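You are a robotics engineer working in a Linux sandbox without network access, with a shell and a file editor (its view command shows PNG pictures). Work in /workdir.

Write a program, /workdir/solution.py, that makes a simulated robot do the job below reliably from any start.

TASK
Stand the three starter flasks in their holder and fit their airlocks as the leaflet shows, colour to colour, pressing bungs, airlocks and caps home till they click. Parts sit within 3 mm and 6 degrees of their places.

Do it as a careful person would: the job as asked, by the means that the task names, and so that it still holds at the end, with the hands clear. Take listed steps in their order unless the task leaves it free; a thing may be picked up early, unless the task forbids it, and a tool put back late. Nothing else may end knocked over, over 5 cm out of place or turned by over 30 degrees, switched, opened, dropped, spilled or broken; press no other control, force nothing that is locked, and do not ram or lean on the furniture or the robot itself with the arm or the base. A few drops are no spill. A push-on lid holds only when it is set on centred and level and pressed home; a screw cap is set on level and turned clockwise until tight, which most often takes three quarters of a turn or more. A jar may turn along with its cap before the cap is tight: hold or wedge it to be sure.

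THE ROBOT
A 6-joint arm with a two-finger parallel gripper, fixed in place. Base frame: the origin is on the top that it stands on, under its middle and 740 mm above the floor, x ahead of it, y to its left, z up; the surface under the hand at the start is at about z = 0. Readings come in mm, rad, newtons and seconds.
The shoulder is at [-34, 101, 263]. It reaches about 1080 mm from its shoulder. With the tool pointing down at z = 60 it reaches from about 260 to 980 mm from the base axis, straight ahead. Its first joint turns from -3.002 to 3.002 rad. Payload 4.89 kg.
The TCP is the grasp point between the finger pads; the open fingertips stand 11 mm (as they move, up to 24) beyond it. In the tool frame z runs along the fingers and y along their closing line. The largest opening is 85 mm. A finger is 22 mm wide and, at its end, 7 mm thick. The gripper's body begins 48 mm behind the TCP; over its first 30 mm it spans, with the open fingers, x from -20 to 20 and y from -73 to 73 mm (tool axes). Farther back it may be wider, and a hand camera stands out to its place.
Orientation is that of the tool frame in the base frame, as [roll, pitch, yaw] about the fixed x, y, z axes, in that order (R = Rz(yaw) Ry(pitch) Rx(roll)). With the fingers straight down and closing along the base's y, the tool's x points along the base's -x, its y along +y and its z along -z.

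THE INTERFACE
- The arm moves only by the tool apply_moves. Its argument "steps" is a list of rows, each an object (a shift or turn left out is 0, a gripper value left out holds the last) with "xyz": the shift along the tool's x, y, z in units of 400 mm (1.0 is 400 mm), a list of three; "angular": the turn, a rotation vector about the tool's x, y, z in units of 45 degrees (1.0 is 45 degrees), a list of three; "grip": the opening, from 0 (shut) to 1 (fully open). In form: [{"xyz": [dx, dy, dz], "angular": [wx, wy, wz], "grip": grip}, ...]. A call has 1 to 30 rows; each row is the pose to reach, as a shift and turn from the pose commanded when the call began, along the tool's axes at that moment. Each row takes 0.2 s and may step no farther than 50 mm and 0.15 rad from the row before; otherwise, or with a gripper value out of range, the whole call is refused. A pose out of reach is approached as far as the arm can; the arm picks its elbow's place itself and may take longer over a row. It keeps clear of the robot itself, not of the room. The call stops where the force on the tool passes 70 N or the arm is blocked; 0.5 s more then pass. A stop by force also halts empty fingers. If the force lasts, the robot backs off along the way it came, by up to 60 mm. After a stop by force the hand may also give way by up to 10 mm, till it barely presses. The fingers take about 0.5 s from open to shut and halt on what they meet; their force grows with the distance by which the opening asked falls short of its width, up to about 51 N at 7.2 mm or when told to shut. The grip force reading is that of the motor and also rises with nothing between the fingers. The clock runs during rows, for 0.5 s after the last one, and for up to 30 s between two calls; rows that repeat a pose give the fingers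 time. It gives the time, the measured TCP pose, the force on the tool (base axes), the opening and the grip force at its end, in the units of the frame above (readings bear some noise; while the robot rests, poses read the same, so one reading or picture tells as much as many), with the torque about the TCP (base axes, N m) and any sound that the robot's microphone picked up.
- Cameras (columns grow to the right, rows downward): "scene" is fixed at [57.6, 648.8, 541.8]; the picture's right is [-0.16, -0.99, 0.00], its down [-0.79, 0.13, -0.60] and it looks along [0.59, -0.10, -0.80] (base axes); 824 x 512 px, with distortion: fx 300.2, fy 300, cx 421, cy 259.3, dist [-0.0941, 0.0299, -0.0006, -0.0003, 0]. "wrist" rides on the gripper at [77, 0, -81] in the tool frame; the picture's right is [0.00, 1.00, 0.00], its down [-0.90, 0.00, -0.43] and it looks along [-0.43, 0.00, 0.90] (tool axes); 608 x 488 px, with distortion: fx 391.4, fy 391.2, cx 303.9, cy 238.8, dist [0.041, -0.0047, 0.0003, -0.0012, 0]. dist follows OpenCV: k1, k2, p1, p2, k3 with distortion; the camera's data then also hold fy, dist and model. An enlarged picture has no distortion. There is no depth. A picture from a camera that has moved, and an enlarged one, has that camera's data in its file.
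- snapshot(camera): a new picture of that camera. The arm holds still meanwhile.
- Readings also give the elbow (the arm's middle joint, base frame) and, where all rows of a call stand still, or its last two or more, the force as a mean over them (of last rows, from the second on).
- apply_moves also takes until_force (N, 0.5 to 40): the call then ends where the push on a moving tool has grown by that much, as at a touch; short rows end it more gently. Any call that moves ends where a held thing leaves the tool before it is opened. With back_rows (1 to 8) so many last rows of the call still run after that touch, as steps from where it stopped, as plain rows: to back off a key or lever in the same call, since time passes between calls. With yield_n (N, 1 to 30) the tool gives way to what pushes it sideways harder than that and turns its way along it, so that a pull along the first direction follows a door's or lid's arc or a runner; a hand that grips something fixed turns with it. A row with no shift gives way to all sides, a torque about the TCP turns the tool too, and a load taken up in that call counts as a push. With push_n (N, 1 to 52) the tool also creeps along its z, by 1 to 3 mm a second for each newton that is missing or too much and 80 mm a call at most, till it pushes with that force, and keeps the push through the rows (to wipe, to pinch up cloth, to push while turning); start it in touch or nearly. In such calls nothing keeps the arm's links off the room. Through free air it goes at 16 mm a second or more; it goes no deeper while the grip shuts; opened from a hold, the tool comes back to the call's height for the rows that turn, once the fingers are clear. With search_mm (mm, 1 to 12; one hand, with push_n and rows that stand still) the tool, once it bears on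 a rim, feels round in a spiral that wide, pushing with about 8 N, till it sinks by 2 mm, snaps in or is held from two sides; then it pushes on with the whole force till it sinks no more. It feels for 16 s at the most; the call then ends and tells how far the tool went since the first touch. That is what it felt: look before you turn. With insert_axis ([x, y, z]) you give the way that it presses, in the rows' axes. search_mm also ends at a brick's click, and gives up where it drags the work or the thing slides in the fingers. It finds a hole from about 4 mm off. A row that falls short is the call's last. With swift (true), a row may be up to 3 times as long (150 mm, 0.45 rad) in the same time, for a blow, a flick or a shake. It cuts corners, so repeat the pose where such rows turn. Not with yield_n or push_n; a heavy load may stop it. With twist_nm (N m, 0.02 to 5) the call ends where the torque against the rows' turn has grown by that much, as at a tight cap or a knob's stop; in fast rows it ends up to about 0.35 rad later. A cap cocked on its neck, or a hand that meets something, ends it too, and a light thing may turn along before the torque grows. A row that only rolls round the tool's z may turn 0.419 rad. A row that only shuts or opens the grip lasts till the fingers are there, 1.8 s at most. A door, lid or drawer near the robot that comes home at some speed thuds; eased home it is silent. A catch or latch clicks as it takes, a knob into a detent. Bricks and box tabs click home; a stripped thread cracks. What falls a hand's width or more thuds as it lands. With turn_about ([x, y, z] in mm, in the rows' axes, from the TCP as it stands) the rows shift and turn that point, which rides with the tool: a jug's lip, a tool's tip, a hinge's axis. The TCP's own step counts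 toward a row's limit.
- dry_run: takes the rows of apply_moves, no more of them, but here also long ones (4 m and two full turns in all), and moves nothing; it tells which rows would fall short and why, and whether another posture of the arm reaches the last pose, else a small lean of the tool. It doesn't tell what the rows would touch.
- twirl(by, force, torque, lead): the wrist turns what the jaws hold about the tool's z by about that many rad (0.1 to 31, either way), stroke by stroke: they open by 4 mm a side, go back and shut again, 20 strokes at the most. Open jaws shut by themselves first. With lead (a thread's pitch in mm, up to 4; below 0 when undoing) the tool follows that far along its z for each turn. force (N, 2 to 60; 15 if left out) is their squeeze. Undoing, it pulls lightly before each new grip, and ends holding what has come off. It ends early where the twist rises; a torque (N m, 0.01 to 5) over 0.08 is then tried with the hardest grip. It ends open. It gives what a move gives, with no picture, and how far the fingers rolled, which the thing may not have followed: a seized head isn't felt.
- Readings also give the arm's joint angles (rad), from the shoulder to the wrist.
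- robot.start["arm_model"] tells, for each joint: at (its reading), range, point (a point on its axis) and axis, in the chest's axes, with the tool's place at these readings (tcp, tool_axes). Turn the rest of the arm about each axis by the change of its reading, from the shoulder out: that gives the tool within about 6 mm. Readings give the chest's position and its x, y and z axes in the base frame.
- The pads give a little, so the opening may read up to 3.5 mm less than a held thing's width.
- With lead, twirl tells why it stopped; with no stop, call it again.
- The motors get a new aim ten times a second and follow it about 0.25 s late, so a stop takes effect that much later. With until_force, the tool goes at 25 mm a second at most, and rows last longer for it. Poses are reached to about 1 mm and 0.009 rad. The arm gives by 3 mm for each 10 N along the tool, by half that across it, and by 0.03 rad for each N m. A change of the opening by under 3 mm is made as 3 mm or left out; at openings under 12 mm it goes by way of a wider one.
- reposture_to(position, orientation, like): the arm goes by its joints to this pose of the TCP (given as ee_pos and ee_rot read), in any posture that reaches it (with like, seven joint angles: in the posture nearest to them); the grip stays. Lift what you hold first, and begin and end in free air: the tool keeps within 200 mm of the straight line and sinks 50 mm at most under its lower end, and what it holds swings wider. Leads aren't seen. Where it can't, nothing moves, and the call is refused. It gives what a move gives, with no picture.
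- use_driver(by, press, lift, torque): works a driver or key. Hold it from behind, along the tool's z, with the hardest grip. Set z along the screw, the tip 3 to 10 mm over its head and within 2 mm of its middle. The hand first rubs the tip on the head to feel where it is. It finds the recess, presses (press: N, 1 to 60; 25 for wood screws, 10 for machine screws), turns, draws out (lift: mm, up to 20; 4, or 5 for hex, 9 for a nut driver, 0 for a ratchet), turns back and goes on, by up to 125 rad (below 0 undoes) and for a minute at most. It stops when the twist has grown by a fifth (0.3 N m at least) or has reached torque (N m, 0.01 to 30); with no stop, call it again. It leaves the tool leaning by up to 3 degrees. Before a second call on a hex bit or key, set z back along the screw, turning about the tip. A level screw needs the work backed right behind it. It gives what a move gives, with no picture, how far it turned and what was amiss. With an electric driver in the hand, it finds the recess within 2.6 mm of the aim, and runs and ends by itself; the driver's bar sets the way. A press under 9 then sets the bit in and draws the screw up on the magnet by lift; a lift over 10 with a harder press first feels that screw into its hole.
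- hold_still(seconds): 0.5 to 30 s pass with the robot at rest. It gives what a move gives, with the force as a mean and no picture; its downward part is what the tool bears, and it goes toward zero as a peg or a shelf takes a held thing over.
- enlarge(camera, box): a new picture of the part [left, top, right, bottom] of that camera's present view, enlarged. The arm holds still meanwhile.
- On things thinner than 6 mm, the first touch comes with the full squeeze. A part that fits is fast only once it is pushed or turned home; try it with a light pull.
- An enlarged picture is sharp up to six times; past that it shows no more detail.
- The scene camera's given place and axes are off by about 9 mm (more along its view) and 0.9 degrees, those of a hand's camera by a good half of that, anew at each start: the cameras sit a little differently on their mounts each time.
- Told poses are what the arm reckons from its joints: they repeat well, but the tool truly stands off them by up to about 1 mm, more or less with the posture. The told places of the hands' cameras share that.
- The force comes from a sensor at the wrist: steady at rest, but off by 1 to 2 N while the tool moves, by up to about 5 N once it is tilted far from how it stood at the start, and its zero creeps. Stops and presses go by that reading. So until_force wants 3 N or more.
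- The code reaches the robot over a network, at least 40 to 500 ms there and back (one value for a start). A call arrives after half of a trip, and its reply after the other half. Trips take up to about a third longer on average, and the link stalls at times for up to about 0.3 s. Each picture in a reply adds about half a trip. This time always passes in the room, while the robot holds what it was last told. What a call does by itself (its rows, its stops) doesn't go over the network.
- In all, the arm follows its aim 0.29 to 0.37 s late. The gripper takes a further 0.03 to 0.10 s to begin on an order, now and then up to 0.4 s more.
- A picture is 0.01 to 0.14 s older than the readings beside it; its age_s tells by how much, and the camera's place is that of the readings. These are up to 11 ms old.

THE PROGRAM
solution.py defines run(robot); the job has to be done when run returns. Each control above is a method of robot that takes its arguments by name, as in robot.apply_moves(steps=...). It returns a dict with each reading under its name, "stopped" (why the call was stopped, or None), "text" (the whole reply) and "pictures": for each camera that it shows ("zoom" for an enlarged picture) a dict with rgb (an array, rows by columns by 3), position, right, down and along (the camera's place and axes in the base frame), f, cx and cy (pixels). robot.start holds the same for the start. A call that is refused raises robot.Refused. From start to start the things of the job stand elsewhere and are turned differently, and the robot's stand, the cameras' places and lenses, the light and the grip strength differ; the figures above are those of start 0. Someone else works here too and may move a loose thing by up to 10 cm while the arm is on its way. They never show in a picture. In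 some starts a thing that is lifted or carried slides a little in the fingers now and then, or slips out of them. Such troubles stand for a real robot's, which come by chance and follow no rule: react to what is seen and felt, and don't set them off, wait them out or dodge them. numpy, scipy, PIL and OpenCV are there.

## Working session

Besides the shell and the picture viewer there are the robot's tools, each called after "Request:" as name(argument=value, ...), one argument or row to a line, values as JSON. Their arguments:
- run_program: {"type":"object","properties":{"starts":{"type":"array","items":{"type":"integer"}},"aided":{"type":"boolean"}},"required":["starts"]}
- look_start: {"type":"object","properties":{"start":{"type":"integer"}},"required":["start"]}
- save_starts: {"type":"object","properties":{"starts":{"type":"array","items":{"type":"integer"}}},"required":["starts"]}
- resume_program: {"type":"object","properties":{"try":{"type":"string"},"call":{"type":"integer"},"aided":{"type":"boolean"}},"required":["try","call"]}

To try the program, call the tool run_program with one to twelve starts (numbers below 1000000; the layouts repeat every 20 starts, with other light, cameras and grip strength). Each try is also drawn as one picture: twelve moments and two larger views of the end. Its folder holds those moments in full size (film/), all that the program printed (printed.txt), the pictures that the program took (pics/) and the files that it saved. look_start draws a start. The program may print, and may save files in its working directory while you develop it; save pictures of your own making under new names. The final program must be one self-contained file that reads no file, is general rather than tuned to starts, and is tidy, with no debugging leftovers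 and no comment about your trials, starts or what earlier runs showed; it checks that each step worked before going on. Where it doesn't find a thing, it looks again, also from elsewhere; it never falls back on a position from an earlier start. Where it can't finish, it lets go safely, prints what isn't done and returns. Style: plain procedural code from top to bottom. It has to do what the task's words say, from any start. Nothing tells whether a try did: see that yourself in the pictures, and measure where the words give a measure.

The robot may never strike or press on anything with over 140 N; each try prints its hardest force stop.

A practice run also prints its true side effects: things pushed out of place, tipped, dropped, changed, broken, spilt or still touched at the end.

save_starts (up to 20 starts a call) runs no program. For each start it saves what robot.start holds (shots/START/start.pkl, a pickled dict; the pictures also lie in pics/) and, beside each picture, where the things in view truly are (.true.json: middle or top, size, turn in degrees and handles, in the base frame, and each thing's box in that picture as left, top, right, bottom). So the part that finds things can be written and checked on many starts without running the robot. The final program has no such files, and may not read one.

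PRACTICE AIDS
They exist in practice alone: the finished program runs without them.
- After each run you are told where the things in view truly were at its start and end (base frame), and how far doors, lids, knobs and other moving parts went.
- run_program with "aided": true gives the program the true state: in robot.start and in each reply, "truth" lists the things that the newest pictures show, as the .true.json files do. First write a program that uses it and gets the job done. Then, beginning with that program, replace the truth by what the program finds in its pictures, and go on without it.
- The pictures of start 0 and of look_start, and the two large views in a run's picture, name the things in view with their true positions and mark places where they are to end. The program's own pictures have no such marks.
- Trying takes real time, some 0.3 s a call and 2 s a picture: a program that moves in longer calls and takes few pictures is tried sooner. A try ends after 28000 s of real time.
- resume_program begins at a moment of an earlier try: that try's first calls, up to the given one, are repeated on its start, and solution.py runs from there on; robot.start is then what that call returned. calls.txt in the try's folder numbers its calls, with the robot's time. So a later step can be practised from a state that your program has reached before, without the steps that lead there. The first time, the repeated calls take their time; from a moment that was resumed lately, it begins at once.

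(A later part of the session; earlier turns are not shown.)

```bash
cd /workdir; for s in 23 24; do echo ---- $s; grep -v '^    ' runs/039_start$s/full.txt | grep -v '  plan ' | cut -c1-210 | head -120; done
```

```text
---- 23
survey [193.3 489.7   0. ] [ 1.1 -2.5 11.1] [-0.3 -0.2 -0. ] ['leaflet', 'stand'] lost []
== aside blue airlock blue call 19 t 31.2 cpu 31
  look 21: moved 1.0 [blue airlock est [193.  608.9  25.4] tilt 92.8 err [-0.  -0.1  0.4] true tilt 93 z [6.0, 45.0]]
  load 27: shift [-1.   0.   0.6] turn [ 0.  -0.4 -0.2] [blue airlock est [487.7 373.2  62.9] tilt 90.5 err [-0.3  0.2 -0.1] true tilt 90 z [45.0, 80.0]]
  look 32: moved 2.0 [blue airlock est [486.  374.1  17. ] tilt 90.0 err [ 0.   0.1 -0. ] true tilt 90 z [-2.0, 37.0]]
  done [blue airlock est [486.  374.1  17. ] tilt 90.0 err [ 0.   0.1 -0. ] true tilt 90 z [-2.0, 37.0]]
== fit blue flask blue call 32 t 83.5 cpu 34
  look 34: moved 1.6 [blue flask est [ 75.4 221.3  70. ] tilt 0.0 err [0.4 1.3 0. ] true tilt 0 z [0.0, 140.0]]
  RECOVER blue flask 38 [ 75.1 226.2 184.1] 0.0
  SEARCH blue flask 39
== fit blue flask blue call 43 t 107.7 cpu 37
  look 45: moved 0.3 [blue flask est [ 76. 219.  70.] tilt 0.0 err [-0.  1.  0.] true tilt 0 z [0.0, 140.0]]
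  load 51: shift [-0.7  0.   0.2] turn [ 0.2 -0.1 -0.1] [blue flask est [193.7 597.7 121. ] tilt 0.3 err [-1.3  0.7  0. ] true tilt 0 z [51.0, 191.0]]
  done NO CLICK [blue flask est [192.6 598.5  76.8] tilt 0.7 err [-1.4  0.5  0.8] true tilt 0 z [6.0, 146.0]]
== fit yellow flask yellow call 59 t 137.3 cpu 38
  look 61: moved 0.4 [yellow flask est [ 41.6 406.1  70. ] tilt 0.0 err [-0.4  0.1 -0. ] true tilt 0 z [0.0, 140.0]]
  load 67: shift [ 0.4 -0.1 -0.7] turn [ 0.1 -0.1 -0. ] [yellow flask est [187.3 496.4 125.3] tilt 4.9 err [-0.7  0.4  0.3] true tilt 5 z [51.0, 199.0]]
  done NO CLICK [yellow flask est [190.7 492.9  79.1] tilt 4.7 err [-0.3 -0.1  0.1] true tilt 5 z [5.0, 153.0]]
== fit red flask red call 75 t 162.8 cpu 39
  look 77: moved 1.0 [red flask est [322.  475.1  70. ] tilt 0.0 err [ 0.   0.1 -0. ] true tilt 0 z [0.0, 140.0]]
  load 83: shift [ 0.5 -0.1 -0. ] turn [-0.  -0.2 -0. ] [red flask est [193.4 380.4 122.6] tilt 0.6 err [-0.6 -0.6  0.6] true tilt 0 z [52.0, 193.0]]
  done NO CLICK [red flask est [193.6 382.2  76.3] tilt 0.3 err [-0.4  0.2  0.3] true tilt 0 z [6.0, 146.0]]
== fit blue bung blue call 91 t 187.5 cpu 40
  look 93: moved 0.7 [blue bung est [149.5 720.5  16. ] tilt 0.0 err [0.5 0.5 0. ] true tilt 0 z [0.0, 32.0]]
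  load 99: shift [-0.   0.   0.7] turn [ 0.1 -0.1 -0. ] [blue bung est [191.7 598.6 187.6] tilt 0.8 err [-0.3 -0.4 -0.4] true tilt 1 z [171.0, 204.0]] [blue flask est [193.5 598.2  76.8] tilt 0.4 err [-0.5  0.2
  done clicked [blue bung est [193.3 598.  142.6] tilt 0.1 err [-0.7  0.   0.6] true tilt 0 z [126.0, 158.0]]
== fit yellow bung yellow call 111 t 219.5 cpu 41
  look 113: moved 0.6 [yellow bung est [237.3 810.   16. ] tilt 0.0 err [0.3 0.  0. ] true tilt 0 z [0.0, 32.0]]
  load 119: shift [0.4 0.  0.4] turn [ 0.1 -0.2 -0.1] [yellow bung est [183.1 499.1 189.9] tilt 5.1 err [-0.9  0.1  0.9] true tilt 5 z [171.0, 208.0]] [yellow flask est [190.5 493.2  79.1] tilt 4.7 err [-0.5  0
  done clicked [yellow bung est [186.9 497.4 144.9] tilt 4.9 err [-0.1  0.4 -0.1] true tilt 5 z [126.0, 163.0]]
== fit red bung red call 130 t 250.0 cpu 41
  look 132: moved 0.9 [red bung est [134.  807.1  16. ] tilt 0.0 err [0.  0.1 0. ] true tilt 0 z [0.0, 32.0]]
  load 138: shift [ 1.7 -0.   0. ] turn [ 0.4 -0.4 -0.1] [red bung est [192.2 383.1 187.4] tilt 0.9 err [-0.8  1.1  1.4] true tilt 1 z [170.0, 203.0]] [red flask est [193.6 382.4  76.3] tilt 0.7 err [-0.4  0.4 
  done clicked [red bung est [193.6 381.8 142.4] tilt 0.1 err [ 0.6 -0.2  0.4] true tilt 0 z [126.0, 158.0]]
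== fit blue airlock blue call 149 t 279.8 cpu 43
  look 151: moved 1.1 [blue airlock est [485.3 373.4  17. ] tilt 90.0 err [-0.7 -0.6 -0. ] true tilt 90 z [-2.0, 37.0]]
  load 157: shift [-1.7 -0.  -0.5] turn [-0.3 -4.  -0.2] [blue airlock est [196.1 593.3 222.8] tilt 4.2 err [ 1.1 -3.7 -0.2] true tilt 0 z [176.0, 270.0]] [blue bung est [194.2 596.4 142.6] tilt 0.2 err [ 0.2 -
  load 159: shift [-0.2  0.   0.3] turn [ 0.  -0.3  0. ] [blue airlock est [196.6 593.9 223.8] tilt 0.3 err [ 1.6 -3.1 -1.2] true tilt 4 z [177.0, 273.0]] [blue bung est [194.2 596.6 142.6] tilt 0.2 err [ 0.2 -
  done clicked [blue airlock est [193.5 596.5 177.6] tilt 0.2 err [ 0.5 -2.5  0.6] true tilt 0 z [130.0, 224.0]]
== fit yellow airlock yellow call 183 t 337.0 cpu 45
  look 185: moved 1.2 [yellow airlock est [-11.7 569.5  17. ] tilt 90.0 err [0.3 0.5 0. ] true tilt 90 z [0.0, 34.0]]
  load 191: shift [-1.8  0.3  0.2] turn [ 0.  -5.8 -0.2] [yellow airlock est [182.  502.6 226.4] tilt 2.3 err [ 0.  -0.4  0.4] true tilt 4 z [177.0, 274.0]] [yellow bung est [193.3 494.  144.9] tilt 2.5 err [ 6
  load 193: shift [ 0.3  0.1 -0.1] turn [-0.   0.6 -0.1] [yellow airlock est [193.6 496.  224.9] tilt 3.1 err [-0.4 -1.  -0.1] true tilt 7 z [176.0, 273.0]] [yellow bung est [188.7 496.  143.5] tilt 5.1 err [ 1
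  RECOVER yellow airlock 219 [194.4 497.3 231.2] 33.2
== fit yellow airlock yellow call 220 t 407.3 cpu 47
  load 222: shift [0.6 0.2 0.2] turn [-0.1  1.7 -0.2] [yellow airlock est [185.7 499.4 222.3] tilt 7.0 err [ 0.7 -0.6  0.3] true tilt 10 z [173.0, 272.0]] [yellow bung est [189.  496.8 143.5] tilt 5.2 err [ 1. 
  done clicked [yellow airlock est [186.5 499.5 178.4] tilt 5.6 err [ 1.5 -0.5 -1.6] true tilt 5 z [131.0, 228.0]]
== fit red airlock red call 256 t 463.5 cpu 48
  look 258: moved 1.2 [red airlock est [-160.  855.   17.] tilt 90.0 err [ 0. -1. -0.] true tilt 90 z [0.0, 34.0]]
  load 264: shift [ 1.   0.1 -0.3] turn [ 0.1  1.3 -0.6] [red airlock est [196.7 383.4 224.4] tilt 1.3 err [ 1.7  0.4 -1.6] true tilt 1 z [179.0, 273.0]] [red bung est [193.6 381.8 142.4] tilt 0.1 err [ 0.6 -0.
  done clicked [red airlock est [197.5 384.2 177.1] tilt 1.3 err [4.5 2.2 0.1] true tilt 0 z [130.0, 224.0]]
== fit bell blue call 276 t 504.1 cpu 49
  look 278: moved 0.7 [bell est [342.1 707.1  21. ] tilt 0.0 err [0.1 0.1 0. ] true tilt 0 z [0.0, 42.0]]
  load 284: shift [-1.4  0.2  0.6] turn [ 0.4  4.1 -0. ] [bell est [194.1 596.2 259.8] tilt 4.0 err [-0.9  0.2 -0.2] true tilt 0 z [239.0, 281.0]] [blue airlock est [192.9 598.3 177.6] tilt 0.2 err [-0.1 -0.7  
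  done NO CLICK [bell est [192.9 598.4 185.6] tilt 0.2 err [-0.1 -1.6  0.6] true tilt 0 z [164.0, 206.0]]
== fit bell yellow call 289 t 527.5 cpu 50
  look 291: moved 0.8 [bell est [323.2 752.8  21. ] tilt 0.0 err [-0.8 -0.2  0. ] true tilt 0 z [0.0, 42.0]]
  load 297: shift [ 5.2  1.  -7. ] turn [-2.1 16.1  0.6] [bell est [178.5 497.8 268.8] tilt 19.9 err [-3.5 -8.2  7.8] true tilt 6 z [239.0, 283.0]] [yellow airlock est [184.7 500.6 178.4] tilt 5.7 err [-0.3  0.
  load 299: shift [-1. -1.  2.] turn [  1.8 -20.5   0.1] [bell est [179.1 512.2 259.3] tilt 15.5 err [ 1.1 -4.8  3.3] true tilt 11 z [232.0, 279.0]] [yellow airlock est [184.9 500.3 178.5] tilt 5.4 err [-0.1  0
  load 301: shift [-1.  -0.1  0.9] turn [-0.7  0.7 -0.1] [bell est [180.3 506.4 260.4] tilt 6.4 err [ 1.3 -1.6  4.4] true tilt 10 z [233.0, 280.0]] [yellow airlock est [184.6 500.4 178.6] tilt 5.5 err [-0.4  0.
  RECOVER bell 303 [176.9 508.6 250.6] 21.1
== fit bell yellow call 304 t 553.1 cpu 50
  load 306: shift [-1.1 -0.2  1.1] turn [ 0.3 -1.1 -0. ] [bell est [178.9 506.7 259.9] tilt 4.6 err [ 0.9 -1.3  2.9] true tilt 9 z [234.0, 280.0]] [yellow airlock est [185.2 500.6 178.7] tilt 5.4 err [ 0.2  0.6
  RECOVER bell 308 [178.1 508.8 250.9] 21.1
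== aside bell yellow call 309 t 560.5 cpu 50
  load 311: shift [-2.1  0.2  2.1] turn [0.8 4.1 0. ] [bell est [383.4 489.5  65.5] tilt 4.2 err [ 0.4 -0.5  0.5] true tilt 5 z [43.0, 87.0]] [yellow airlock est [185.2 500.6 178.7] tilt 5.4 err [ 0.2  0.6 -1.3
  look 316: moved 0.4 [bell est [383.7 489.6  21. ] tilt 0.0 err [-0.3 -0.4 -0. ] true tilt 0 z [0.0, 42.0]]
  done [bell est [383.7 489.6  21. ] tilt 0.0 err [-0.3 -0.4 -0. ] true tilt 0 z [0.0, 42.0]]
== fit bell yellow call 316 t 570.9 cpu 51
  look 318: moved 0.4 [bell est [383.6 489.2  21. ] tilt 0.0 err [-0.4 -0.8 -0. ] true tilt 0 z [0.0, 42.0]]
  load 324: shift [-0.6  0.3 -0.4] turn [0.6 0.1 0. ] [bell est [180.3 507.1 262.3] tilt 5.3 err [0.3 0.1 0.3] true tilt 5 z [240.0, 284.0]] [yellow airlock est [185.3 500.5 178.9] tilt 5.4 err [ 0.3  0.5 -1.1]
  done NO CLICK [bell est [184.8 501.1 186.8] tilt 5.4 err [ 2.8 -1.9 -0.2] true tilt 5 z [165.0, 210.0]]
== fit bell red call 329 t 591.0 cpu 51
  look 331: moved 0.4 [bell est [ 95.1 697.4  21. ] tilt 0.0 err [ 0.1 -0.6 -0. ] true tilt 0 z [0.0, 42.0]]
  load 337: shift [-0.2  0.3 -1.3] turn [-0.5  7.1  0.1] [bell est [200.9 384.3 262.3] tilt 7.2 err [ 1.9 -1.7  1.3] true tilt 2 z [240.0, 282.0]] [red airlock est [193.5 381.3 177.2] tilt 0.1 err [ 0.5 -0.7  0
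  load 339: shift [-1.2 -0.2  0.2] turn [ 0.8 -5.8 -0. ] [bell est [193.  382.6 261.2] tilt 6.0 err [ 0.  -0.4  1.2] true tilt 8 z [237.0, 283.0]] [red airlock est [193.7 381.3 177.3] tilt 0.1 err [ 0.7 -0.7  0
  done NO CLICK [bell est [193.7 381.3 185.3] tilt 0.1 err [-0.3  0.3  0.3] true tilt 0 z [164.0, 206.0]]
  plan: none for blue cap
  plan: none for blue cap
== aside red cap red call 344 t 615.7 cpu 53
  look 346: moved 0.6 [red cap est [ 83.4 532.2   6. ] tilt 0.0 err [-0.6  0.2 -0. ] true tilt 0 z [0.0, 12.0]]
  load 352: shift [-0.7 -0.  -0.2] turn [ 0.2  0.1 -0. ] [red cap est [383.3 490.5  52.7] tilt 0.4 err [ 0.3  0.5 -0.3] true tilt 0 z [46.0, 59.0]] [red airlock est [193.5 381.7 177.4] tilt 0.1 err [ 0.5 -0.3  
  look 357: moved 0.1 [red cap est [383.4 489.7   6. ] tilt 0.0 err [ 0.4  0.7 -0. ] true tilt 0 z [0.0, 12.0]]
  done [red cap est [383.4 489.7   6. ] tilt 0.0 err [ 0.4  0.7 -0. ] true tilt 0 z [0.0, 12.0]]
  plan: none for blue cap
  plan: none for blue cap
== aside yellow cap yellow call 357 t 644.4 cpu 55
  look 359: moved 0.5 [yellow cap est [367.9 625.1   6. ] tilt 0.0 err [-0.1  0.1 -0. ] true tilt 0 z [0.0, 12.0]]
  load 365: shift [-0.4 -0.   0.3] turn [-0.   0.2  0. ] [yellow cap est [463.8 289.7  51.8] tilt 0.2 err [0.8 0.7 0.8] true tilt 0 z [45.0, 58.0]] [yellow airlock est [185.3 500.7 179. ] tilt 5.5 err [ 0.3  0.
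  look 370: moved 0.5 [yellow cap est [463.9 289.7   6. ] tilt 0.0 err [-0.1  0.7  0. ] true tilt 0 z [0.0, 12.0]]
  done [yellow cap est [463.9 289.7   6. ] tilt 0.0 err [-0.1  0.7  0. ] true tilt 0 z [0.0, 12.0]]
  plan: none for blue cap
  plan: none for blue cap
== aside red cap red call 370 t 665.1 cpu 56
  look 372: moved 0.3 [red cap est [383.5 489.5   6. ] tilt 0.0 err [ 0.5  0.5 -0. ] true tilt 0 z [0.0, 12.0]]
  load 378: shift [-0.7 -0.   0.3] turn [ 0.1 -0.6  0.1] [red cap est [423.2 149.4  52.2] tilt 0.8 err [0.2 0.4 0.2] true tilt 0 z [46.0, 58.0]] [red airlock est [193.5 381.7 177.4] tilt 0.1 err [ 0.5 -0.3  0.4
  look 383: moved 0.6 [red cap est [423.9 150.1   6. ] tilt 0.0 err [0.9 0.1 0. ] true tilt 0 z [0.0, 12.0]]
  done [red cap est [423.9 150.1   6. ] tilt 0.0 err [0.9 0.1 0. ] true tilt 0 z [0.0, 12.0]]
  plan: none for blue cap
  plan: none for blue cap
== aside yellow cap yellow call 383 t 686.9 cpu 57
  look 385: moved 0.4 [yellow cap est [463.9 289.2   6. ] tilt 0.0 err [-0.1  0.2  0. ] true tilt 0 z [0.0, 12.0]]
  load 391: shift [-0.3  0.   0.3] turn [-0.1 -0.2  0. ] [yellow cap est [364.9 269.8  52.5] tilt 0.4 err [-0.1 -0.2  0.5] true tilt 0 z [46.0, 58.0]] [yellow airlock est [185.3 500.7 179. ] tilt 5.5 err [ 0.3 
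  look 396: moved 1.1 [yellow cap est [364.4 270.    6. ] tilt 0.0 err [0.4 0.  0. ] true tilt 0 z [0.0, 12.0]]
  done [yellow cap est [364.4 270.    6. ] tilt 0.0 err [0.4 0.  0. ] true tilt 0 z [0.0, 12.0]]
  plan: none for blue cap
  plan: none for blue cap
== aside yellow cap yellow call 396 t 707.3 cpu 58
  look 398: moved 0.2 [yellow cap est [364.2 270.1   6. ] tilt 0.0 err [0.2 0.1 0. ] true tilt 0 z [0.0, 12.0]]
  load 404: shift [-0.4 -0.  -0.3] turn [ 0.1 -0.1  0. ] [yellow cap est [363.9 269.6  52.6] tilt 0.1 err [0.9 0.6 0.6] true tilt 0 z [46.0, 58.0]] [yellow airlock est [185.3 500.7 179. ] tilt 5.5 err [ 0.3  0.
  look 409: moved 0.5 [yellow cap est [363.  269.4   6. ] tilt 0.0 err [0.  0.4 0. ] true tilt 0 z [0.0, 12.0]]
  done [yellow cap est [363.  269.4   6. ] tilt 0.0 err [0.  0.4 0. ] true tilt 0 z [0.0, 12.0]]
  plan: none for blue cap
  plan: none for blue cap
== aside yellow cap yellow call 409 t 726.2 cpu 59
  look 411: moved 0.0 [yellow cap est [363.  269.4   6. ] tilt 0.0 err [0.  0.4 0. ] true tilt 0 z [0.0, 12.0]]
  load 417: shift [ 0.4 -0.  -0.1] turn [ 0.2  0.4 -0.1] [yellow cap est [364.1 270.7  52.2] tilt 0.5 err [0.1 0.7 0.2] true tilt 1 z [46.0, 58.0]] [yellow airlock est [185.3 500.7 179. ] tilt 5.5 err [ 0.3  0.
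  look 422: moved 0.5 [yellow cap est [363.7 269.4   6. ] tilt 0.0 err [0.7 0.4 0. ] true tilt 0 z [0.0, 12.0]]
  done [yellow cap est [363.7 269.4   6. ] tilt 0.0 err [0.7 0.4 0. ] true tilt 0 z [0.0, 12.0]]
  plan: none for blue cap
---- 24
survey [ 759.2 -257.4    0. ] [-3.3 -1.  -3.7] [0.2 0.1 0.6] ['leaflet', 'stand'] lost []
== aside yellow airlock yellow call 19 t 33.4 cpu 30
  look 21: moved 1.0 [yellow airlock est [ 658.3 -247.5   26. ] tilt 92.7 err [-0.7  0.5  1. ] true tilt 92 z [6.0, 44.0]]
  load 27: shift [-1.  0.  1.] turn [-0.1  0.9  0.4] [yellow airlock est [685.6  33.5  62.1] tilt 89.0 err [0.6 0.5 0.1] true tilt 89 z [43.0, 81.0]]
  look 32: moved 10.8 [yellow airlock est [684.6  22.9  17. ] tilt 90.0 err [-0.4 -0.1 -0. ] true tilt 90 z [-7.0, 41.0]]
  done [yellow airlock est [684.6  22.9  17. ] tilt 90.0 err [-0.4 -0.1 -0. ] true tilt 90 z [-7.0, 41.0]]
== fit red flask red call 32 t 77.1 cpu 32
  look 34: moved 0.9 [red flask est [1005.4 -308.    70. ] tilt 0.0 err [-0.6  1.   0. ] true tilt 0 z [0.0, 140.0]]
  load 40: shift [-0.5  0.1  2.8] turn [0.6 0.3 0.3] [red flask est [ 867.5 -257.7  118.1] tilt 0.6 err [-0.5  0.3 -2.9] true tilt 0 z [51.0, 191.0]]
  done NO CLICK [red flask est [ 866.4 -255.6   74.1] tilt 0.8 err [-0.6  0.4 -1.9] true tilt 0 z [6.0, 146.0]]
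== fit yellow flask yellow call 48 t 103.5 cpu 34
  look 50: moved 0.2 [yellow flask est [ 837.  -378.2   70. ] tilt 0.0 err [-1.  -0.2  0. ] true tilt 0 z [0.0, 140.0]]
  load 56: shift [-0.6  0.1  0. ] turn [-0.2  0.7 -0. ] [yellow flask est [ 752.  -262.4  123.8] tilt 4.0 err [-1.  -0.4  0.8] true tilt 5 z [49.0, 198.0]]
  RECOVER yellow flask 64 [ 747.2 -267.5  213.8] 52.8
  SEARCH yellow flask 64
== fit yellow flask yellow call 68 t 131.6 cpu 39
  SEARCH yellow flask 70
  look 74: moved inf [yellow flask est [ 756.  -260.5   70. ] tilt 0.0 err [ -1.   -1.5 -10. ] true tilt 6 z [4.0, 155.0]]
  SEARCH yellow flask 76
  look 80: moved inf [yellow flask est [ 755.9 -260.2   70. ] tilt 0.0 err [ -1.1  -1.2 -10. ] true tilt 6 z [4.0, 155.0]]
  SEARCH yellow flask 82
  look 86: moved inf [yellow flask est [ 756.1 -259.9   70. ] tilt 0.0 err [ -0.9  -0.9 -10. ] true tilt 6 z [4.0, 155.0]]
  SEARCH yellow flask 88
  look 92: moved inf [yellow flask est [ 756.3 -259.8   70. ] tilt 0.0 err [ -0.7  -0.8 -10. ] true tilt 6 z [4.0, 155.0]]
  SEARCH yellow flask 94
  look 98: moved inf [yellow flask est [ 756.1 -260.3   70. ] tilt 0.0 err [ -0.9  -1.3 -10. ] true tilt 6 z [4.0, 155.0]]
  SEARCH yellow flask 100
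  look 104: moved inf [yellow flask est [ 756.2 -260.2   70. ] tilt 0.0 err [ -0.8  -1.2 -10. ] true tilt 6 z [4.0, 155.0]]
  RECOVER yellow flask 104 [ 778.5 -138.3  208.2] 52.8
  SEARCH yellow flask 104
== fit yellow flask yellow call 108 t 187.0 cpu 47
  look 110: moved 0.2 [yellow flask est [ 756.9 -259.3   78. ] tilt 0.0 err [-0.1 -0.3 -2. ] true tilt 6 z [4.0, 155.0]]
  load 116: shift [ 4.9 -0.  -0.8] turn [ 0.7 -3.6  0.2] [yellow flask est [ 753.8 -263.2  125.9] tilt 8.6 err [-0.2 -0.2  0.9] true tilt 10 z [47.0, 204.0]]
  done NO CLICK [yellow flask est [ 756.1 -258.7   80.3] tilt 4.0 err [0.1 0.3 1.3] true tilt 6 z [4.0, 155.0]]
== fit blue flask blue call 124 t 213.7 cpu 49
  look 126: moved 0.1 [blue flask est [1008.4 -155.6   70. ] tilt 0.0 err [-0.6 -0.6 -0. ] true tilt 0 z [0.0, 140.0]]
  load 132: shift [-0.6  0.1 -0.2] turn [-0.1  0.2 -0.1] [blue flask est [ 651.  -258.4  121.6] tilt 0.3 err [-1.  -0.4  0.6] true tilt 0 z [51.0, 191.0]]
  done NO CLICK [blue flask est [ 651.  -257.5   76.9] tilt 0.3 err [-0.   0.5  0.9] true tilt 0 z [6.0, 146.0]]
== fit red bung red call 140 t 241.2 cpu 50
  look 142: moved 0.4 [red bung est [525.1 -82.5  16. ] tilt 0.0 err [-0.9 -0.5 -0. ] true tilt 0 z [0.0, 32.0]]
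  load 148: shift [ 1.9 -0.   0.2] turn [-0.5 -0.4 -0.4] [red bung est [ 868.2 -253.8  185.9] tilt 0.7 err [0.2 0.2 0.9] true tilt 0 z [169.0, 201.0]] [red flask est [ 865.5 -256.7   74.1] tilt 1.2 err [-1.5 -0
  done clicked [red bung est [ 866.3 -257.9  140.3] tilt 0.5 err [-0.7 -0.9 -1.7] true tilt 0 z [126.0, 158.0]]
== fit yellow bung yellow call 159 t 267.8 cpu 50
  look 161: moved 0.3 [yellow bung est [ 732.  -380.3   16. ] tilt 0.0 err [-1.  -0.3  0. ] true tilt 0 z [0.0, 32.0]]
  load 167: shift [ 0.8  0.  -0.3] turn [-0.4  0.3  0.4] [yellow bung est [ 748.2 -263.5  191.6] tilt 4.2 err [-0.8  0.5  1.6] true tilt 4 z [172.0, 208.0]] [yellow flask est [ 755.6 -259.3   80.1] tilt 5.6 err
  done clicked [yellow bung est [ 751.  -262.8  145.9] tilt 5.3 err [-1.   0.2  0.9] true tilt 6 z [127.0, 163.0]]
== fit blue bung blue call 177 t 293.9 cpu 51
  look 179: moved 0.3 [blue bung est [723.3 -69.9  16. ] tilt 0.0 err [-0.7  0.1 -0. ] true tilt 0 z [0.0, 32.0]]
  load 185: shift [ 1.  -0.1 -1.5] turn [-0.1 -0.5  0. ] [blue bung est [ 649.7 -257.7  190.1] tilt 0.3 err [-0.3  0.3  1.1] true tilt 0 z [173.0, 205.0]] [blue flask est [ 650.5 -257.5   76.8] tilt 0.7 err [-0
  done clicked [blue bung est [ 650.5 -257.4  142.7] tilt 0.1 err [-0.5  0.6  0.7] true tilt 0 z [126.0, 158.0]]
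== fit red airlock red call 195 t 319.1 cpu 52
  look 197: moved 0.4 [red airlock est [ 470.1 -206.8   17. ] tilt 90.0 err [-0.9 -0.8 -0. ] true tilt 90 z [0.0, 34.0]]
  load 203: shift [ 2.3  0.1 -1.3] turn [ 0.3 -0.2  0.2] [red airlock est [ 864.2 -257.1  218.4] tilt 0.6 err [-0.8  0.9 -0.6] true tilt 1 z [172.0, 266.0]] [red bung est [ 866.7 -256.3  141.4] tilt 0.2 err [-0
  done clicked [red airlock est [ 866.3 -255.3  176.7] tilt 0.3 err [-1.7  1.7 -0.3] true tilt 0 z [130.0, 224.0]]
== fit yellow airlock yellow call 214 t 350.4 cpu 54
  look 216: moved 0.5 [yellow airlock est [684.1  22.9  17. ] tilt 90.0 err [-0.9 -0.1 -0. ] true tilt 90 z [-7.0, 41.0]]
  load 222: shift [-0.1  0.1  0. ] turn [ 0.  1. -0.] [yellow airlock est [ 745.3 -267.   224.8] tilt 4.7 err [-0.7  1.   0.8] true tilt 5 z [176.0, 273.0]] [yellow bung est [ 751.4 -261.4  145.9] tilt 5.1 err 
  done clicked [yellow airlock est [ 748.3 -260.5  180.7] tilt 4.6 err [-0.7  1.5  1.7] true tilt 5 z [131.0, 228.0]]
  plan: none for blue airlock
  plan: none for blue airlock
== aside red cap red call 233 t 380.2 cpu 56
  look 235: moved 0.4 [red cap est [ 478.7 -286.1    6. ] tilt 0.0 err [-0.3 -0.1  0. ] true tilt 0 z [0.0, 12.0]]
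  load 241: shift [ 0.3 -0.  -0.5] turn [ 0.1  0.4 -0. ] [red cap est [478.4 -27.4  52.7] tilt 0.1 err [-0.6  0.6  0.7] true tilt 0 z [46.0, 58.0]] [red airlock est [ 866.3 -255.3  176.7] tilt 0.3 err [-1.7  1.
  look 246: moved 0.1 [red cap est [479.3 -27.4   6. ] tilt 0.0 err [-0.7 -0.4 -0. ] true tilt 0 z [0.0, 12.0]]
  done [red cap est [479.3 -27.4   6. ] tilt 0.0 err [-0.7 -0.4 -0. ] true tilt 0 z [0.0, 12.0]]
  plan: none for blue airlock
  plan: none for blue airlock
== aside bell blue call 246 t 401.1 cpu 58
  look 249: moved 0.6 [bell est [ 372.  -312.7   21. ] tilt 0.0 err [0.  0.3 0. ] true tilt 0 z [0.0, 42.0]]
  load 255: shift [ 1.7  0.  -1.9] turn [-0.4 -1.4  0.3] [bell est [ 380.5 -248.1   68. ] tilt 1.6 err [ 0.5 -0.1  1. ] true tilt 1 z [46.0, 88.0]] [blue bung est [ 650.5 -257.4  142.7] tilt 0.1 err [-0.5  0.6 
  look 260: moved 1.9 [bell est [ 377.3 -247.3   21. ] tilt 0.0 err [-0.7 -0.3 -0. ] true tilt 0 z [0.0, 42.0]]
  done [bell est [ 377.3 -247.3   21. ] tilt 0.0 err [-0.7 -0.3 -0. ] true tilt 0 z [0.0, 42.0]]
  plan: none for blue airlock
  plan: none for blue airlock
== aside bell yellow call 260 t 426.6 cpu 61
  look 262: moved 0.2 [bell est [ 572.4 -279.9   21. ] tilt 0.0 err [-0.6  0.1  0. ] true tilt 0 z [0.0, 42.0]]
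  load 268: shift [-2.4  0.2  1.3] turn [-0.7  2.6  0.4] [bell est [ 480.9 -167.2   66.7] tilt 2.6 err [ 0.9 -0.2 -1.3] true tilt 1 z [47.0, 89.0]] [yellow airlock est [ 748.3 -260.5  180.7] tilt 4.6 err [-0.7 
  look 273: moved 1.0 [bell est [ 478.2 -167.6   21. ] tilt 0.0 err [-0.8  0.4 -0. ] true tilt 0 z [0.0, 42.0]]
  done [bell est [ 478.2 -167.6   21. ] tilt 0.0 err [-0.8  0.4 -0. ] true tilt 0 z [0.0, 42.0]]
  plan: none for blue airlock
  plan: none for blue airlock
== aside bell blue call 273 t 449.0 cpu 63
  look 275: moved 0.4 [bell est [ 376.8 -247.4   21. ] tilt 0.0 err [-1.2 -0.4 -0. ] true tilt 0 z [0.0, 42.0]]
  load 281: shift [ 1.6 -0.3 -4.8] turn [-0.2  1.2 -0.2] [bell est [ 382.2 -245.3   71.1] tilt 1.2 err [2.2 0.7 4.1] true tilt 0 z [46.0, 88.0]] [blue bung est [ 650.5 -257.4  142.7] tilt 0.1 err [-0.5  0.6  0.
  load 283: shift [-1.2  0.1  2. ] turn [-0.3  2.9 -0.3] [bell est [ 377.7 -247.3   65.7] tilt 2.6 err [ 1.7 -0.3  2.7] true tilt 1 z [41.0, 84.0]] [blue bung est [ 650.5 -257.4  142.7] tilt 0.1 err [-0.5  0.6 
  look 288: moved 4.2 [bell est [ 374.9 -247.6   21. ] tilt 0.0 err [-1.1 -0.6 -0. ] true tilt 0 z [0.0, 42.0]]
  done [bell est [ 374.9 -247.6   21. ] tilt 0.0 err [-1.1 -0.6 -0. ] true tilt 0 z [0.0, 42.0]]
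  plan: none for blue airlock
  plan: none for blue airlock
== aside bell blue call 288 t 471.9 cpu 66
  look 290: moved 0.2 [bell est [ 375.1 -247.4   21. ] tilt 0.0 err [-0.9 -0.4 -0. ] true tilt 0 z [0.0, 42.0]]
  load 296: shift [ 1.9 -0.  -2. ] turn [-0.2 -1.3  0.2] [bell est [ 380.9 -247.7   67.9] tilt 1.5 err [0.9 0.3 0.9] true tilt 0 z [46.0, 88.0]] [blue bung est [ 650.5 -257.4  142.7] tilt 0.1 err [-0.5  0.6  0.
  look 301: moved 1.2 [bell est [ 378.  -247.2   21. ] tilt 0.0 err [-1.  -0.2 -0. ] true tilt 0 z [0.0, 42.0]]
  done [bell est [ 378.  -247.2   21. ] tilt 0.0 err [-1.  -0.2 -0. ] true tilt 0 z [0.0, 42.0]]
  plan: none for blue airlock
  plan: none for blue airlock
== aside bell blue call 301 t 489.4 cpu 68
  look 303: moved 0.6 [bell est [ 378.5 -246.9   21. ] tilt 0.0 err [-0.5  0.1 -0. ] true tilt 0 z [0.0, 42.0]]
  load 309: shift [ 1.5 -0.  -1.6] turn [ 0.  -1.9  0.1] [bell est [ 379.9 -247.5   67.6] tilt 2.0 err [ 0.9 -0.5  1.6] true tilt 0 z [45.0, 87.0]] [blue bung est [ 650.5 -257.4  142.7] tilt 0.1 err [-0.5  0.6 
  look 314: moved 2.6 [bell est [ 376.6 -246.7   21. ] tilt 0.0 err [-0.4  0.3 -0. ] true tilt 0 z [0.0, 42.0]]
  done [bell est [ 376.6 -246.7   21. ] tilt 0.0 err [-0.4  0.3 -0. ] true tilt 0 z [0.0, 42.0]]
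  plan: none for blue airlock
  plan: none for blue airlock
== aside bell blue call 314 t 506.5 cpu 71
  look 316: moved 0.4 [bell est [ 376.9 -247.1   21. ] tilt 0.0 err [-0.1 -0.1 -0. ] true tilt 0 z [0.0, 42.0]]
  load 322: shift [ 1.7 -0.  -2.3] turn [ 0.2 -2.   0. ] [bell est [ 381.1 -247.8   68.4] tilt 2.3 err [1.1 0.2 1.4] true tilt 0 z [46.0, 88.0]] [blue bung est [ 650.5 -257.4  142.7] tilt 0.1 err [-0.5  0.6  0.
  look 327: moved 1.9 [bell est [ 377.3 -247.3   21. ] tilt 0.0 err [-0.7 -0.3 -0. ] true tilt 0 z [0.0, 42.0]]
  done [bell est [ 377.3 -247.3   21. ] tilt 0.0 err [-0.7 -0.3 -0. ] true tilt 0 z [0.0, 42.0]]
  plan: none for blue airlock
  plan: none for blue airlock
== aside bell blue call 327 t 523.5 cpu 73
  look 329: moved 0.8 [bell est [ 378.  -247.2   21. ] tilt 0.0 err [ 0.  -0.2 -0. ] true tilt 0 z [0.0, 42.0]]
  load 335: shift [0.1 0.  0.5] turn [-0.2  0.7 -0.1] [bell est [678.1  33.6  65.7] tilt 0.7 err [ 0.1 -1.4 -1.3] true tilt 0 z [46.0, 88.0]] [blue bung est [ 650.5 -257.4  142.7] tilt 0.1 err [-0.5  0.6  0.7] 
  look 340: moved 0.9 [bell est [679.3  31.8  21. ] tilt 0.0 err [-0.7 -1.2 -0. ] true tilt 0 z [0.0, 42.0]]
  done [bell est [679.3  31.8  21. ] tilt 0.0 err [-0.7 -1.2 -0. ] true tilt 0 z [0.0, 42.0]]
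  plan: none for blue airlock
  plan: none for blue airlock
== aside bell red call 340 t 547.9 cpu 75
  look 342: moved 0.5 [bell est [ 403.9 -499.6   21. ] tilt 0.0 err [-1.1  0.4  0. ] true tilt 0 z [0.0, 42.0]]
  load 348: shift [ 0.3  0.  -0.4] turn [ 0.3  0.1 -0.1] [bell est [ 478.3 -266.1   67.2] tilt 0.3 err [-0.7 -0.1  0.2] true tilt 0 z [46.0, 88.0]] [red airlock est [ 866.3 -255.3  176.7] tilt 0.3 err [-1.7  1.
```

```bash
cd /workdir; cat dev/e1.py dev/e2.py dev/e3.py; for r in runs/0{09,1,2}*_start8; do echo "== $r $(wc -l < $r/printed.txt)"; done
```

```text
def run(robot):
    begin(robot)
    go(S.p+[0,0,100]); go([250,500,400],20,0)
    H=np.array([258,530,10.])
    for az,t,d in ((20,-25,420),(90,-25,420),(90,5,400),(160,-25,420),(200,0,400),(90,-25,330)):
        view(H,d,az,t); show(); snap('holder')
    zoom('holder',H,120)
    go([250,520,330],90,0)
    for nm,P,sz in (('bung',[140,661,16],70),('cap',[376,642,6],70),('bell',[254,796,21],70),('air',[422,728,17],120)):
        for az,t in ((100,-25),(130,28)):
            view(P,260,az,t); show(nm); zoom(nm,P,sz)
    go([380,600,330],90,0)
    for az,t in ((80,-25),(80,25)):
        view([380,250,70] if t<0 else [367,503,80],330,az,t); show('flask'); zoom('flask',[380,250,70] if t<0 else [367,503,80],170)
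    go([480,400,250],160,0)
    for w in (85,60,41,30,20,0):
        go([480,400,35],160,0,grip=w); grip(w)
        go([480,400,5],step=4,until_force=5); show('touch %d'%w)
        go(S.p+[0,0,20]); sync()
    go([480,400,300])
def tr(name):
    t=S.log[-1][4] or []
    print('   truth',[(x['name'],x['centre'],x['tilt']) for x in t if name in x['name']])
def run(robot):
    begin(robot)
    B=np.array([243.35,539.8,0])
    go([367,503,250],90,0,grip=60); snap('flask before'); go([367,503,134]); grip(0); show('flask grasp')
    go([367,503,200]); note(robot.hold_still(seconds=0.6)); show('lifted'); snap('held flask'); tr('yellow taped')
    go(B+[0,0,200]); go(B+[0,0,168],90); show(); snap('over pocket')
    go(B+[0,0,128],step=5,until_force=6); show('flask down')
    grip(60); go(B+[0,0,240]); sync(); show(); snap('flask placed'); tr('yellow taped')
    R=hand(np.radians(65),np.radians(22)); o=-R[:,2]*17.5+[0,0,30.5]; G=np.array([469,899,0])+o
    go([400,760,240],65,22,grip=56); go(G-R[:,2]*100); snap('bung before'); go(G); grip(0); show('bung grasp')
    go(G+[-10,-20,80]); snap('held bung'); go([400,760,240]); go(B+o+[0,0,200]); go(B+o+[0,0,158]); show(); snap('bung over'); tr('yellow bung')
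    go(B+o+[0,0,120],step=4,until_force=4); show('bung touch')
    for f in (10,20,30,45):
        send([(S.cp,S.cR)]*5,push_n=f,insert_axis=(S.cR.T@-UP).tolist()); show('push %d'%f); sync()
    snap('bung in'); tr('yellow')
    grip(56); show(); sync(); go(B+[0,0,280],65,0); sync(); snap('bung done'); tr('yellow')
    a=np.array([.326,.946,0]); G=np.array([161,779,17])+19*a
    R=hand(np.radians(71),np.radians(-15)); P=G-R[:,2]*10.5
    go(P+[0,-20,230],71,0,grip=52); go(P-R[:,2]*90,71,-15); snap('air before'); go(P); show(); grip(0); show('air grasp')
    go(P+[0,0,90]); snap('held air'); tr('yellow banded'); go([200,720,320],90,20)
    R=hand(np.radians(110),np.radians(75)); P=B-R[:,2]*10.5
    go(P+[0,0,320],110,75); go(P+[0,0,236]); show(); snap('air over'); tr('yellow'); szoom('air over',B+[0,0,180],160)
    go(P+[0,0,185],step=4,until_force=4); show('air touch'); snap('touch')
    for f in (10,20,30,45):
        send([(S.cp,S.cR)]*5,push_n=f,insert_axis=(S.cR.T@-UP).tolist()); show('push %d'%f); sync()
    snap('air in'); tr('yellow')
    grip(60); show(); sync(); go(S.p+[0,0,110]); sync(); go(B+[0,0,330],90,0); snap('air done'); tr('yellow')
    go([459,624,300],90,0,grip=40); go([459,624,57]); grip(0); show('bell grasp')
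    go([459,624,290]); snap('held bell'); go(B+[0,0,290]); snap('bell over')
    go(B+[0,0,240],step=5,until_force=3); show('bell down'); snap('bell down')
    go(S.p+[0,0,1.5]); grip(34); show(); go(B+[0,0,290]); snap('bell done'); tr('bell')
    go([400,760,280],20,0,grip=58); go([413,823,120]); go([413,823,24.5]); grip(0); show('cap grasp')
    go([413,823,120]); go([400,760,270]); snap('held cap'); go(B+[0,0,262],60); snap('cap over')
    go(B+[0,0,228],step=4,until_force=4); show('cap touch')
    for f in (10,20,30,45):
        send([(S.cp,S.cR)]*5,push_n=f); show('push %d'%f); sync()
    grip(58); sync(); go(B+[0,0,330]); snap('cap done'); tr('yellow')
    go([400,450,400],120,0)
    for az,t,d in ((135,50,330),(170,35,330)):
        view(B+[0,0,125],d,az,t); show(); zoom('side',B+[0,0,125],250)
    zoom('top',B+[0,0,185],110)
def run(robot):
    begin(robot)
    B=np.array([245.5,541.5,0])
    go(B+[0,0,280],65,0); sync(); go(B+[0,0,280],65,0)
    last=None
    for i in range(4):
        t=true('yellow banded'); c=np.array(t['centre']); az=(t['yaw']-90)%180; print(c,az)
        if last is not None and np.linalg.norm(c-last)<2: break
        last=c; a=np.array([np.cos(np.radians(az)),np.sin(np.radians(az)),0]); G=c+19*a
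        R=hand(np.radians(az),0); P=G-R[:,2]*10.5
        go(P+[0,-20,150],az,0,grip=52); go(P-R[:,2]*60,az,0)
    go(P); sh(); grip(0); sh('air grasp')
    go(P+[0,0,90]); snap('held air'); tr('yellow banded'); go([200,720,320],90,20)
    R=hand(np.radians(110),np.radians(90)); P=B-R[:,2]*10.5
    go(P+[0,0,330],110,90); go(P+[0,0,240]); sh(); snap('air over'); tr('yellow')
    go(P+[0,0,185],step=4,until_force=4); sh('air touch'); snap('touch'); tr('yellow banded')
    press()
    snap('air in'); tr('yellow')
    grip(50); sh(); go(S.p+[0,0,110]); go(B+[0,0,330],90,0); snap('air done'); tr('yellow')
== runs/009_start8 36
== runs/010_start8 17
== runs/011_start8 25
== runs/012_start8 7
== runs/013_start8 23
== runs/014_start8 14
== runs/015_start8 14
== runs/016_start8 19
== runs/017_start8 6
== runs/018_start8 11
== runs/019_start8 12
== runs/021_start8 16
== runs/022_start8 1
== runs/023_start8 16
== runs/024_start8 16
== runs/025_start8 12
== runs/026_start8 15
== runs/027_start8 27
== runs/028_start8 24
== runs/029_start8 17
```

```bash
cd /workdir; cat dev/base0.py | head -80; for r in 012 013 014 015 016 017 018 019 021; do echo "=== $r"; diff <(cat dev/base0.py) runs/${r}_start8/solution.py | grep '^>' | cut -c3-170 | tail -22; done 2>/dev/null | head -210
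```

```text
import time, pickle
import numpy as np, cv2
from scipy.spatial.transform import Rotation as Rot
UP=np.array([0,0,1.])
class S: pass
def hand(az,t):
    ca,sa,ct,st=np.cos(az),np.sin(az),np.cos(t),np.sin(t)
    return np.array([[-ct*ca,-sa,st*ca],[-ct*sa,ca,st*sa],[-st,0,-ct]])
def note(r):
    if 'ee_pos' in r:
        S.r=r; S.p=np.array(r['ee_pos'],float); S.R=Rot.from_euler('xyz',r['ee_rot']).as_matrix()
    return r
def sync():
    S.cp,S.cR=S.p.copy(),S.R.copy()
def begin(robot):
    S.robot=robot; note(robot.start); sync(); S.az=np.arctan2(-S.R[0,1],S.R[1,1]); S.t=np.arctan2(-S.R[2,0],-S.R[2,2]); S.log=[]
def send(poses,grip=None,**kw):
    for i in range(0,len(poses),30):
        rows=[]
        for p,R in poses[i:i+30]:
            row={'xyz':(S.cR.T@(p-S.cp)/400).tolist(),'angular':(Rot.from_matrix(S.cR.T@R).as_rotvec()/(np.pi/4)).tolist()}
            if grip is not None: row['grip']=grip/85
            rows.append(row)
        r=note(S.robot.apply_moves(steps=rows,**kw))
        S.cp,S.cR=p.copy(),R.copy()
        if r['stopped'] or 'out of reach' in r['text']:
            sync(); break
    return r
def go(p,az=None,t=None,step=45,grip=None,**kw):
    p=np.array(p,float); az=S.az if az is None else np.radians(az); t=S.t if t is None else np.radians(t)
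    n=int(max(1,np.ceil(np.linalg.norm(p-S.cp)/step),np.ceil(np.hypot(az-S.az,t-S.t)/0.12)))
    off=Rot.from_matrix(S.cR@hand(S.az,S.t).T).as_rotvec()
    poses=[(S.cp+(p-S.cp)*s,Rot.from_rotvec(off*(1-s)).as_matrix()@hand(S.az+(az-S.az)*s,S.t+(t-S.t)*s)) for s in np.arange(1,n+1)/n]
    S.az,S.t=az,t
    return send(poses,grip,**kw)
def grip(w): return send([(S.cp,S.cR)],w)
def show(tag=''):
    r=S.r
    extra={k:v for k,v in r.items() if k not in ('text','time','ee_pos','ee_rot','wrist_force','torque','grip_width','grip_force','joint angles','elbow','chest position','chest axes','stops so far','pictures','truth',"joints allow a turn about the tool's z of") and v is not None and not k.startswith('stopped in')}
    print(tag,'t',r['time'],r['ee_pos'],'err',np.round(S.p-S.cp,1),np.round(Rot.from_matrix(S.R@S.cR.T).as_rotvec(),3),'F',r['wrist_force'],'T',r['torque'],'w',r['grip_width'],r['grip_force'],extra)
def snap(tag,box=None,cam='wrist'):
    r=S.robot.snapshot(camera=cam) if box is None else S.robot.enlarge(camera=cam,box=[int(b) for b in box])
    pic=list(r['pictures'].values())[0]
    S.log.append((tag,pic,S.p.copy(),S.R.copy(),r.get('truth')))
    pickle.dump(S.log,open('log.pkl','wb'))
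    return pic
CAM=np.array([77,0,-81.]); CAMR=np.array([[0,1,0],[-0.9025,0,-0.4307],[-0.4307,0,0.9025]])
def pix(P):
    v=CAMR@(S.R.T@(np.array(P,float)-S.p)-CAM)
    return np.array([304+391*v[0]/v[2],239+391*v[1]/v[2]]),v[2]
def zoom(tag,P,size):
    (u,v),d=pix(P); h=391*size/d/2
    return snap(tag,[max(0,u-h*1.24),max(0,v-h),min(608,u+h*1.24),min(488,v+h)])
def szoom(tag,P,size):
    c=S.robot.start['pictures']['scene']; v=np.array(P)-c['position']; d=v@c['along']
    x,y=v@c['right']/d,v@c['down']/d; r2=x*x+y*y; g=1+c['dist'][0]*r2+c['dist'][1]*r2*r2
    u,v=c['cx']+c['f']*x*g,c['cy']+c['f']*y*g; h=c['f']*size/d/2
    return snap(tag,[max(0,u-h*1.6),max(0,v-h),min(824,u+h*1.6),min(512,v+h)],'scene')
def view(P,dist,az,t):
    R=hand(np.radians(az),np.radians(t))
    d=R@(CAMR[2]-0.1*CAMR[1]); d/=np.linalg.norm(d)
    go(np.array(P)-d*dist-R@CAM,az,t)
def tr(name):
    t=S.log[-1][4] or []
    print('   truth',[(x['name'],x['centre'],x['tilt'],x['foot_top_z']) for x in t if name in x['name']])
def sh(tag=''):
    r=S.r
    print(tag,r['ee_pos'],'F',r['wrist_force'],'T',r['torque'],'w',r['grip_width'],r.get('heard',''),'STOP' if r['stopped'] else '')
np.set_printoptions(suppress=True)
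def true(name,near=None):
    snap('x'); t=[x for x in S.log[-1][4] if name in x['name']]
    if near is not None: t.sort(key=lambda x:np.linalg.norm(np.array(x['centre'])-near))
    return t[0]
def press(axis=UP,step=3,most=62):
    z=S.p.copy()
    for d in np.arange(step,40,step):
        go(z-axis*d); sh('  press %d'%d)
        if S.r.get('heard') or S.r['stopped'] or S.r['wrist_force'][2]>most: break
    go(S.p.copy()); sh('  relieved')
=== 012
def run(robot):
    begin(robot)
    B=np.array([243.35,539.8,0])
    go(B+[0,-107,200],90,0,grip=0)
    for dx,dy in ((0,0),(0,15),(0,28),(20,0),(30,0),(0,53),(120,20)):
        go(B+[dx,dy-107,60]); go(B+[dx,dy-107,15],step=5,until_force=5); sh('down %s %s'%(dx,dy)); go(B+[dx,dy-107,60])
=== 013
def run(robot):
    begin(robot)
    B=np.array([243.35,539.8,0])
    go(B+[0,0,250],90,0,grip=0)
    out=[]
    for dx in (0,31,33,35,37,39,41,-31,-33,-35,-37,-39,-41):
        go(B+[dx,0,52]); go(B+[dx,0,20],step=5,until_force=4); print(dx,np.round(S.p-B-[0,0,23.7],1),S.r['wrist_force']); go(B+[dx,0,52])
    for dy in (29,31,33,35,37,-29,-31,-33,-35,-37):
        go(B+[0,dy,52]); go(B+[0,dy,20],step=5,until_force=4); print(dy,np.round(S.p-B-[0,0,23.7],1),S.r['wrist_force']); go(B+[0,dy,52])
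=== 014
def run(robot):
    begin(robot)
    B=np.array([244.0,539.8,0])
    for az in range(90,140,4):
        go(B+[0,0,153],az,0); go(B+[0,0,128],step=5,until_force=6); print(az,np.round(S.p-B,1),S.r['wrist_force'],S.r['torque']); go(B+[0,0,153])
    snap('x'); tr('yellow taped')
=== 015
def run(robot):
    begin(robot)
    B=np.array([243.6,539.8,0])
    go(B+[0,0,153],90,0); go(B+[0,0,128],step=5,until_force=6); sh('touch')
    for f in (20,35,52):
        send([(S.cp,S.cR)]*8,push_n=f); sh('push %d'%f); sync()
    snap('x'); tr('yellow taped')
    go(B+[0,0,200]); 
    for dy in (-107,107):
        go(B+[0,dy,200]); go(B+[0,dy,160]); go(B+[0,dy,128],step=5,until_force=6); sh('other pocket')
        snap('x'); tr('yellow taped'); go(B+[0,dy,200])
    go(B+[0,0,200]); go(B+[0,0,150]); grip(60); snap('x'); tr('yellow taped'); go(B+[0,0,260]); snap('x'); tr('yellow taped')
    go([380,250,260],90,0); go([380,250,134]); grip(0); sh('red'); go([380,250,200]); go([300,380,200]); go(B+[0,-107,200]); go(B+[0,-107,160]); go(B+[0,-107,128],step=
    snap('x'); tr('red taped')
=== 016
def run(robot):
    begin(robot)
    B=np.array([243.6,539.8,0])
    go(B+[0,0,200],90,0)
    for dy in (-106.8,106.8):
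        go(B+[-dy*.005,dy,200]); go(B+[-dy*.005,dy,160]); go(B+[-dy*.005,dy,128],step=5,until_force=6); sh('other pocket')
        snap('x'); tr('yellow taped'); go(B+[0,dy,200])
    go([367,503,200]); go([367,503,128],step=5,until_force=6); grip(60); go([367,503,260])
    go([380,250,260],90,0); go([380,250,134]); grip(0); sh('red'); go([380,250,200]); go([300,380,200]); go(B+[0,0,200]); go(B+[0,0,160]); go(B+[0,0,128],step=5,until_f
    snap('x'); tr('red taped'); go(B+[0,0,200]); go([300,380,200]); go([380,250,200]); go([380,250,128],step=5,until_force=6); grip(60); go([380,250,260]); go(B+[0,0,26
    for az in (30,45,60,120,135,150):
        d=np.array([np.cos(np.radians(az)),np.sin(np.radians(az)),0])
        go(B+[0,0,100],az)
        for r in (31,-31):
            go(B+d*r+[0,0,52]); go(B+d*r+[0,0,20],step=5,until_force=4); print(az,r,np.round(S.p-B-[0,0,23.7],1)); go(B+d*r+[0,0,52])
=== 017
def run(robot):
    begin(robot)
    B=np.array([243.35,539.8,0]); out=[]
    go([156,526,250],180,0,grip=40); go([156,526,48]); grip(0); sh('bell'); go([156,526,100])
    snap('x'); tr('bell')
    for k,h in ((0,7),(0,19.5),(-1,7),(1,7)):
        C=B+[-k*0.57,k*106.8,48+h]
        go(C+[0,0,30]); go(C)
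        for a in range(0,360,15):
            d=np.array([np.cos(np.radians(a)),np.sin(np.radians(a)),0])
            go(C+d*27); go(C+d*39,step=3,until_force=3); f=np.array(S.r['wrist_force'])
            out.append((k,h,a,S.p-C,f))
        print(k,h,[round(float(np.hypot(*o[3][:2])+10.75),1) for o in out[-24:]])
        go(C); go(C+[0,0,30])
    pickle.dump(out,open('probe.pkl','wb'))
=== 018
def run(robot):
    begin(robot)
    B=np.array([243.9,539.5,0])
    go(B+[0,0,153],90,0)
    go(B+[0,0,153],0,0)
    out=[]
    for az in range(0,190,7):
        go(B+[0,0,151],az,0); go(B+[0,0,128],step=5,until_force=6); out.append(round(S.p[2]-134.2,1)); go(B+[0,0,151])
    print(out)
    go(B+[0,0,151],45,0); go(B+[0,0,128],step=5,until_force=6); sh('touch')
    for f in (20,30,38):
        for a in (0.5,-0.5):
            send([(S.cp,Rot.from_rotvec([0,0,a*(i+1)/8]).as_matrix()@S.cR) for i in range(8)],push_n=f); sh('twist %d'%f); sync()
        snap('x'); tr('yellow taped')
=== 019
def run(robot):
    begin(robot)
    B=np.array([243.9,539.5,0])
    go(B+[0,0,153],90,0); go(B+[0,0,128],step=5,until_force=6); sh('touch'); grip(60); go(B+[0,0,200],45,0); snap('x'); tr('yellow taped')
    grip(27); go(B+[0,0,165],step=5,until_force=4); sh('top'); z=S.p[2]
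    for d in range(3,25,3):
        go(B+[0,0,z-d]); sh('press %d'%d)
        if S.r['stopped']: break
    go(B+[0,0,200]); snap('x'); tr('yellow taped')
=== 021
def regrip(B):
    go(B+[0,0,200],90,0); snap('x'); tr('yellow taped')
    t=[x for x in S.log[-1][4] if 'yellow taped' in x['name']][0]
    return t
def run(robot):
    begin(robot)
    B=np.array([243.9,539.5,0])
    for h in (5,10,20,35):
        go(B+[0,0,146.2+h],90,0); grip(60); note(robot.hold_still(seconds=1)); print('release',h,S.r.get('heard')); t=regrip(B)
        note(robot.hold_still(seconds=5)); snap('x'); tr('yellow taped')
        c=np.array(t['centre'])
        go([c[0],c[1],c[2]+64]); grip(0); go(S.p+[0,0,25]); sh('lift')
        go([367,503,200]); go([367,503,128],step=5,until_force=6); grip(60); go([367,503,200]); snap('x'); t=[x for x in S.log[-1][4] if 'yellow taped' in x['name']][0]
        go([t['centre'][0],t['centre'][1],134]); grip(0); go([367,503,200]); go(B+[0,0,200])
```

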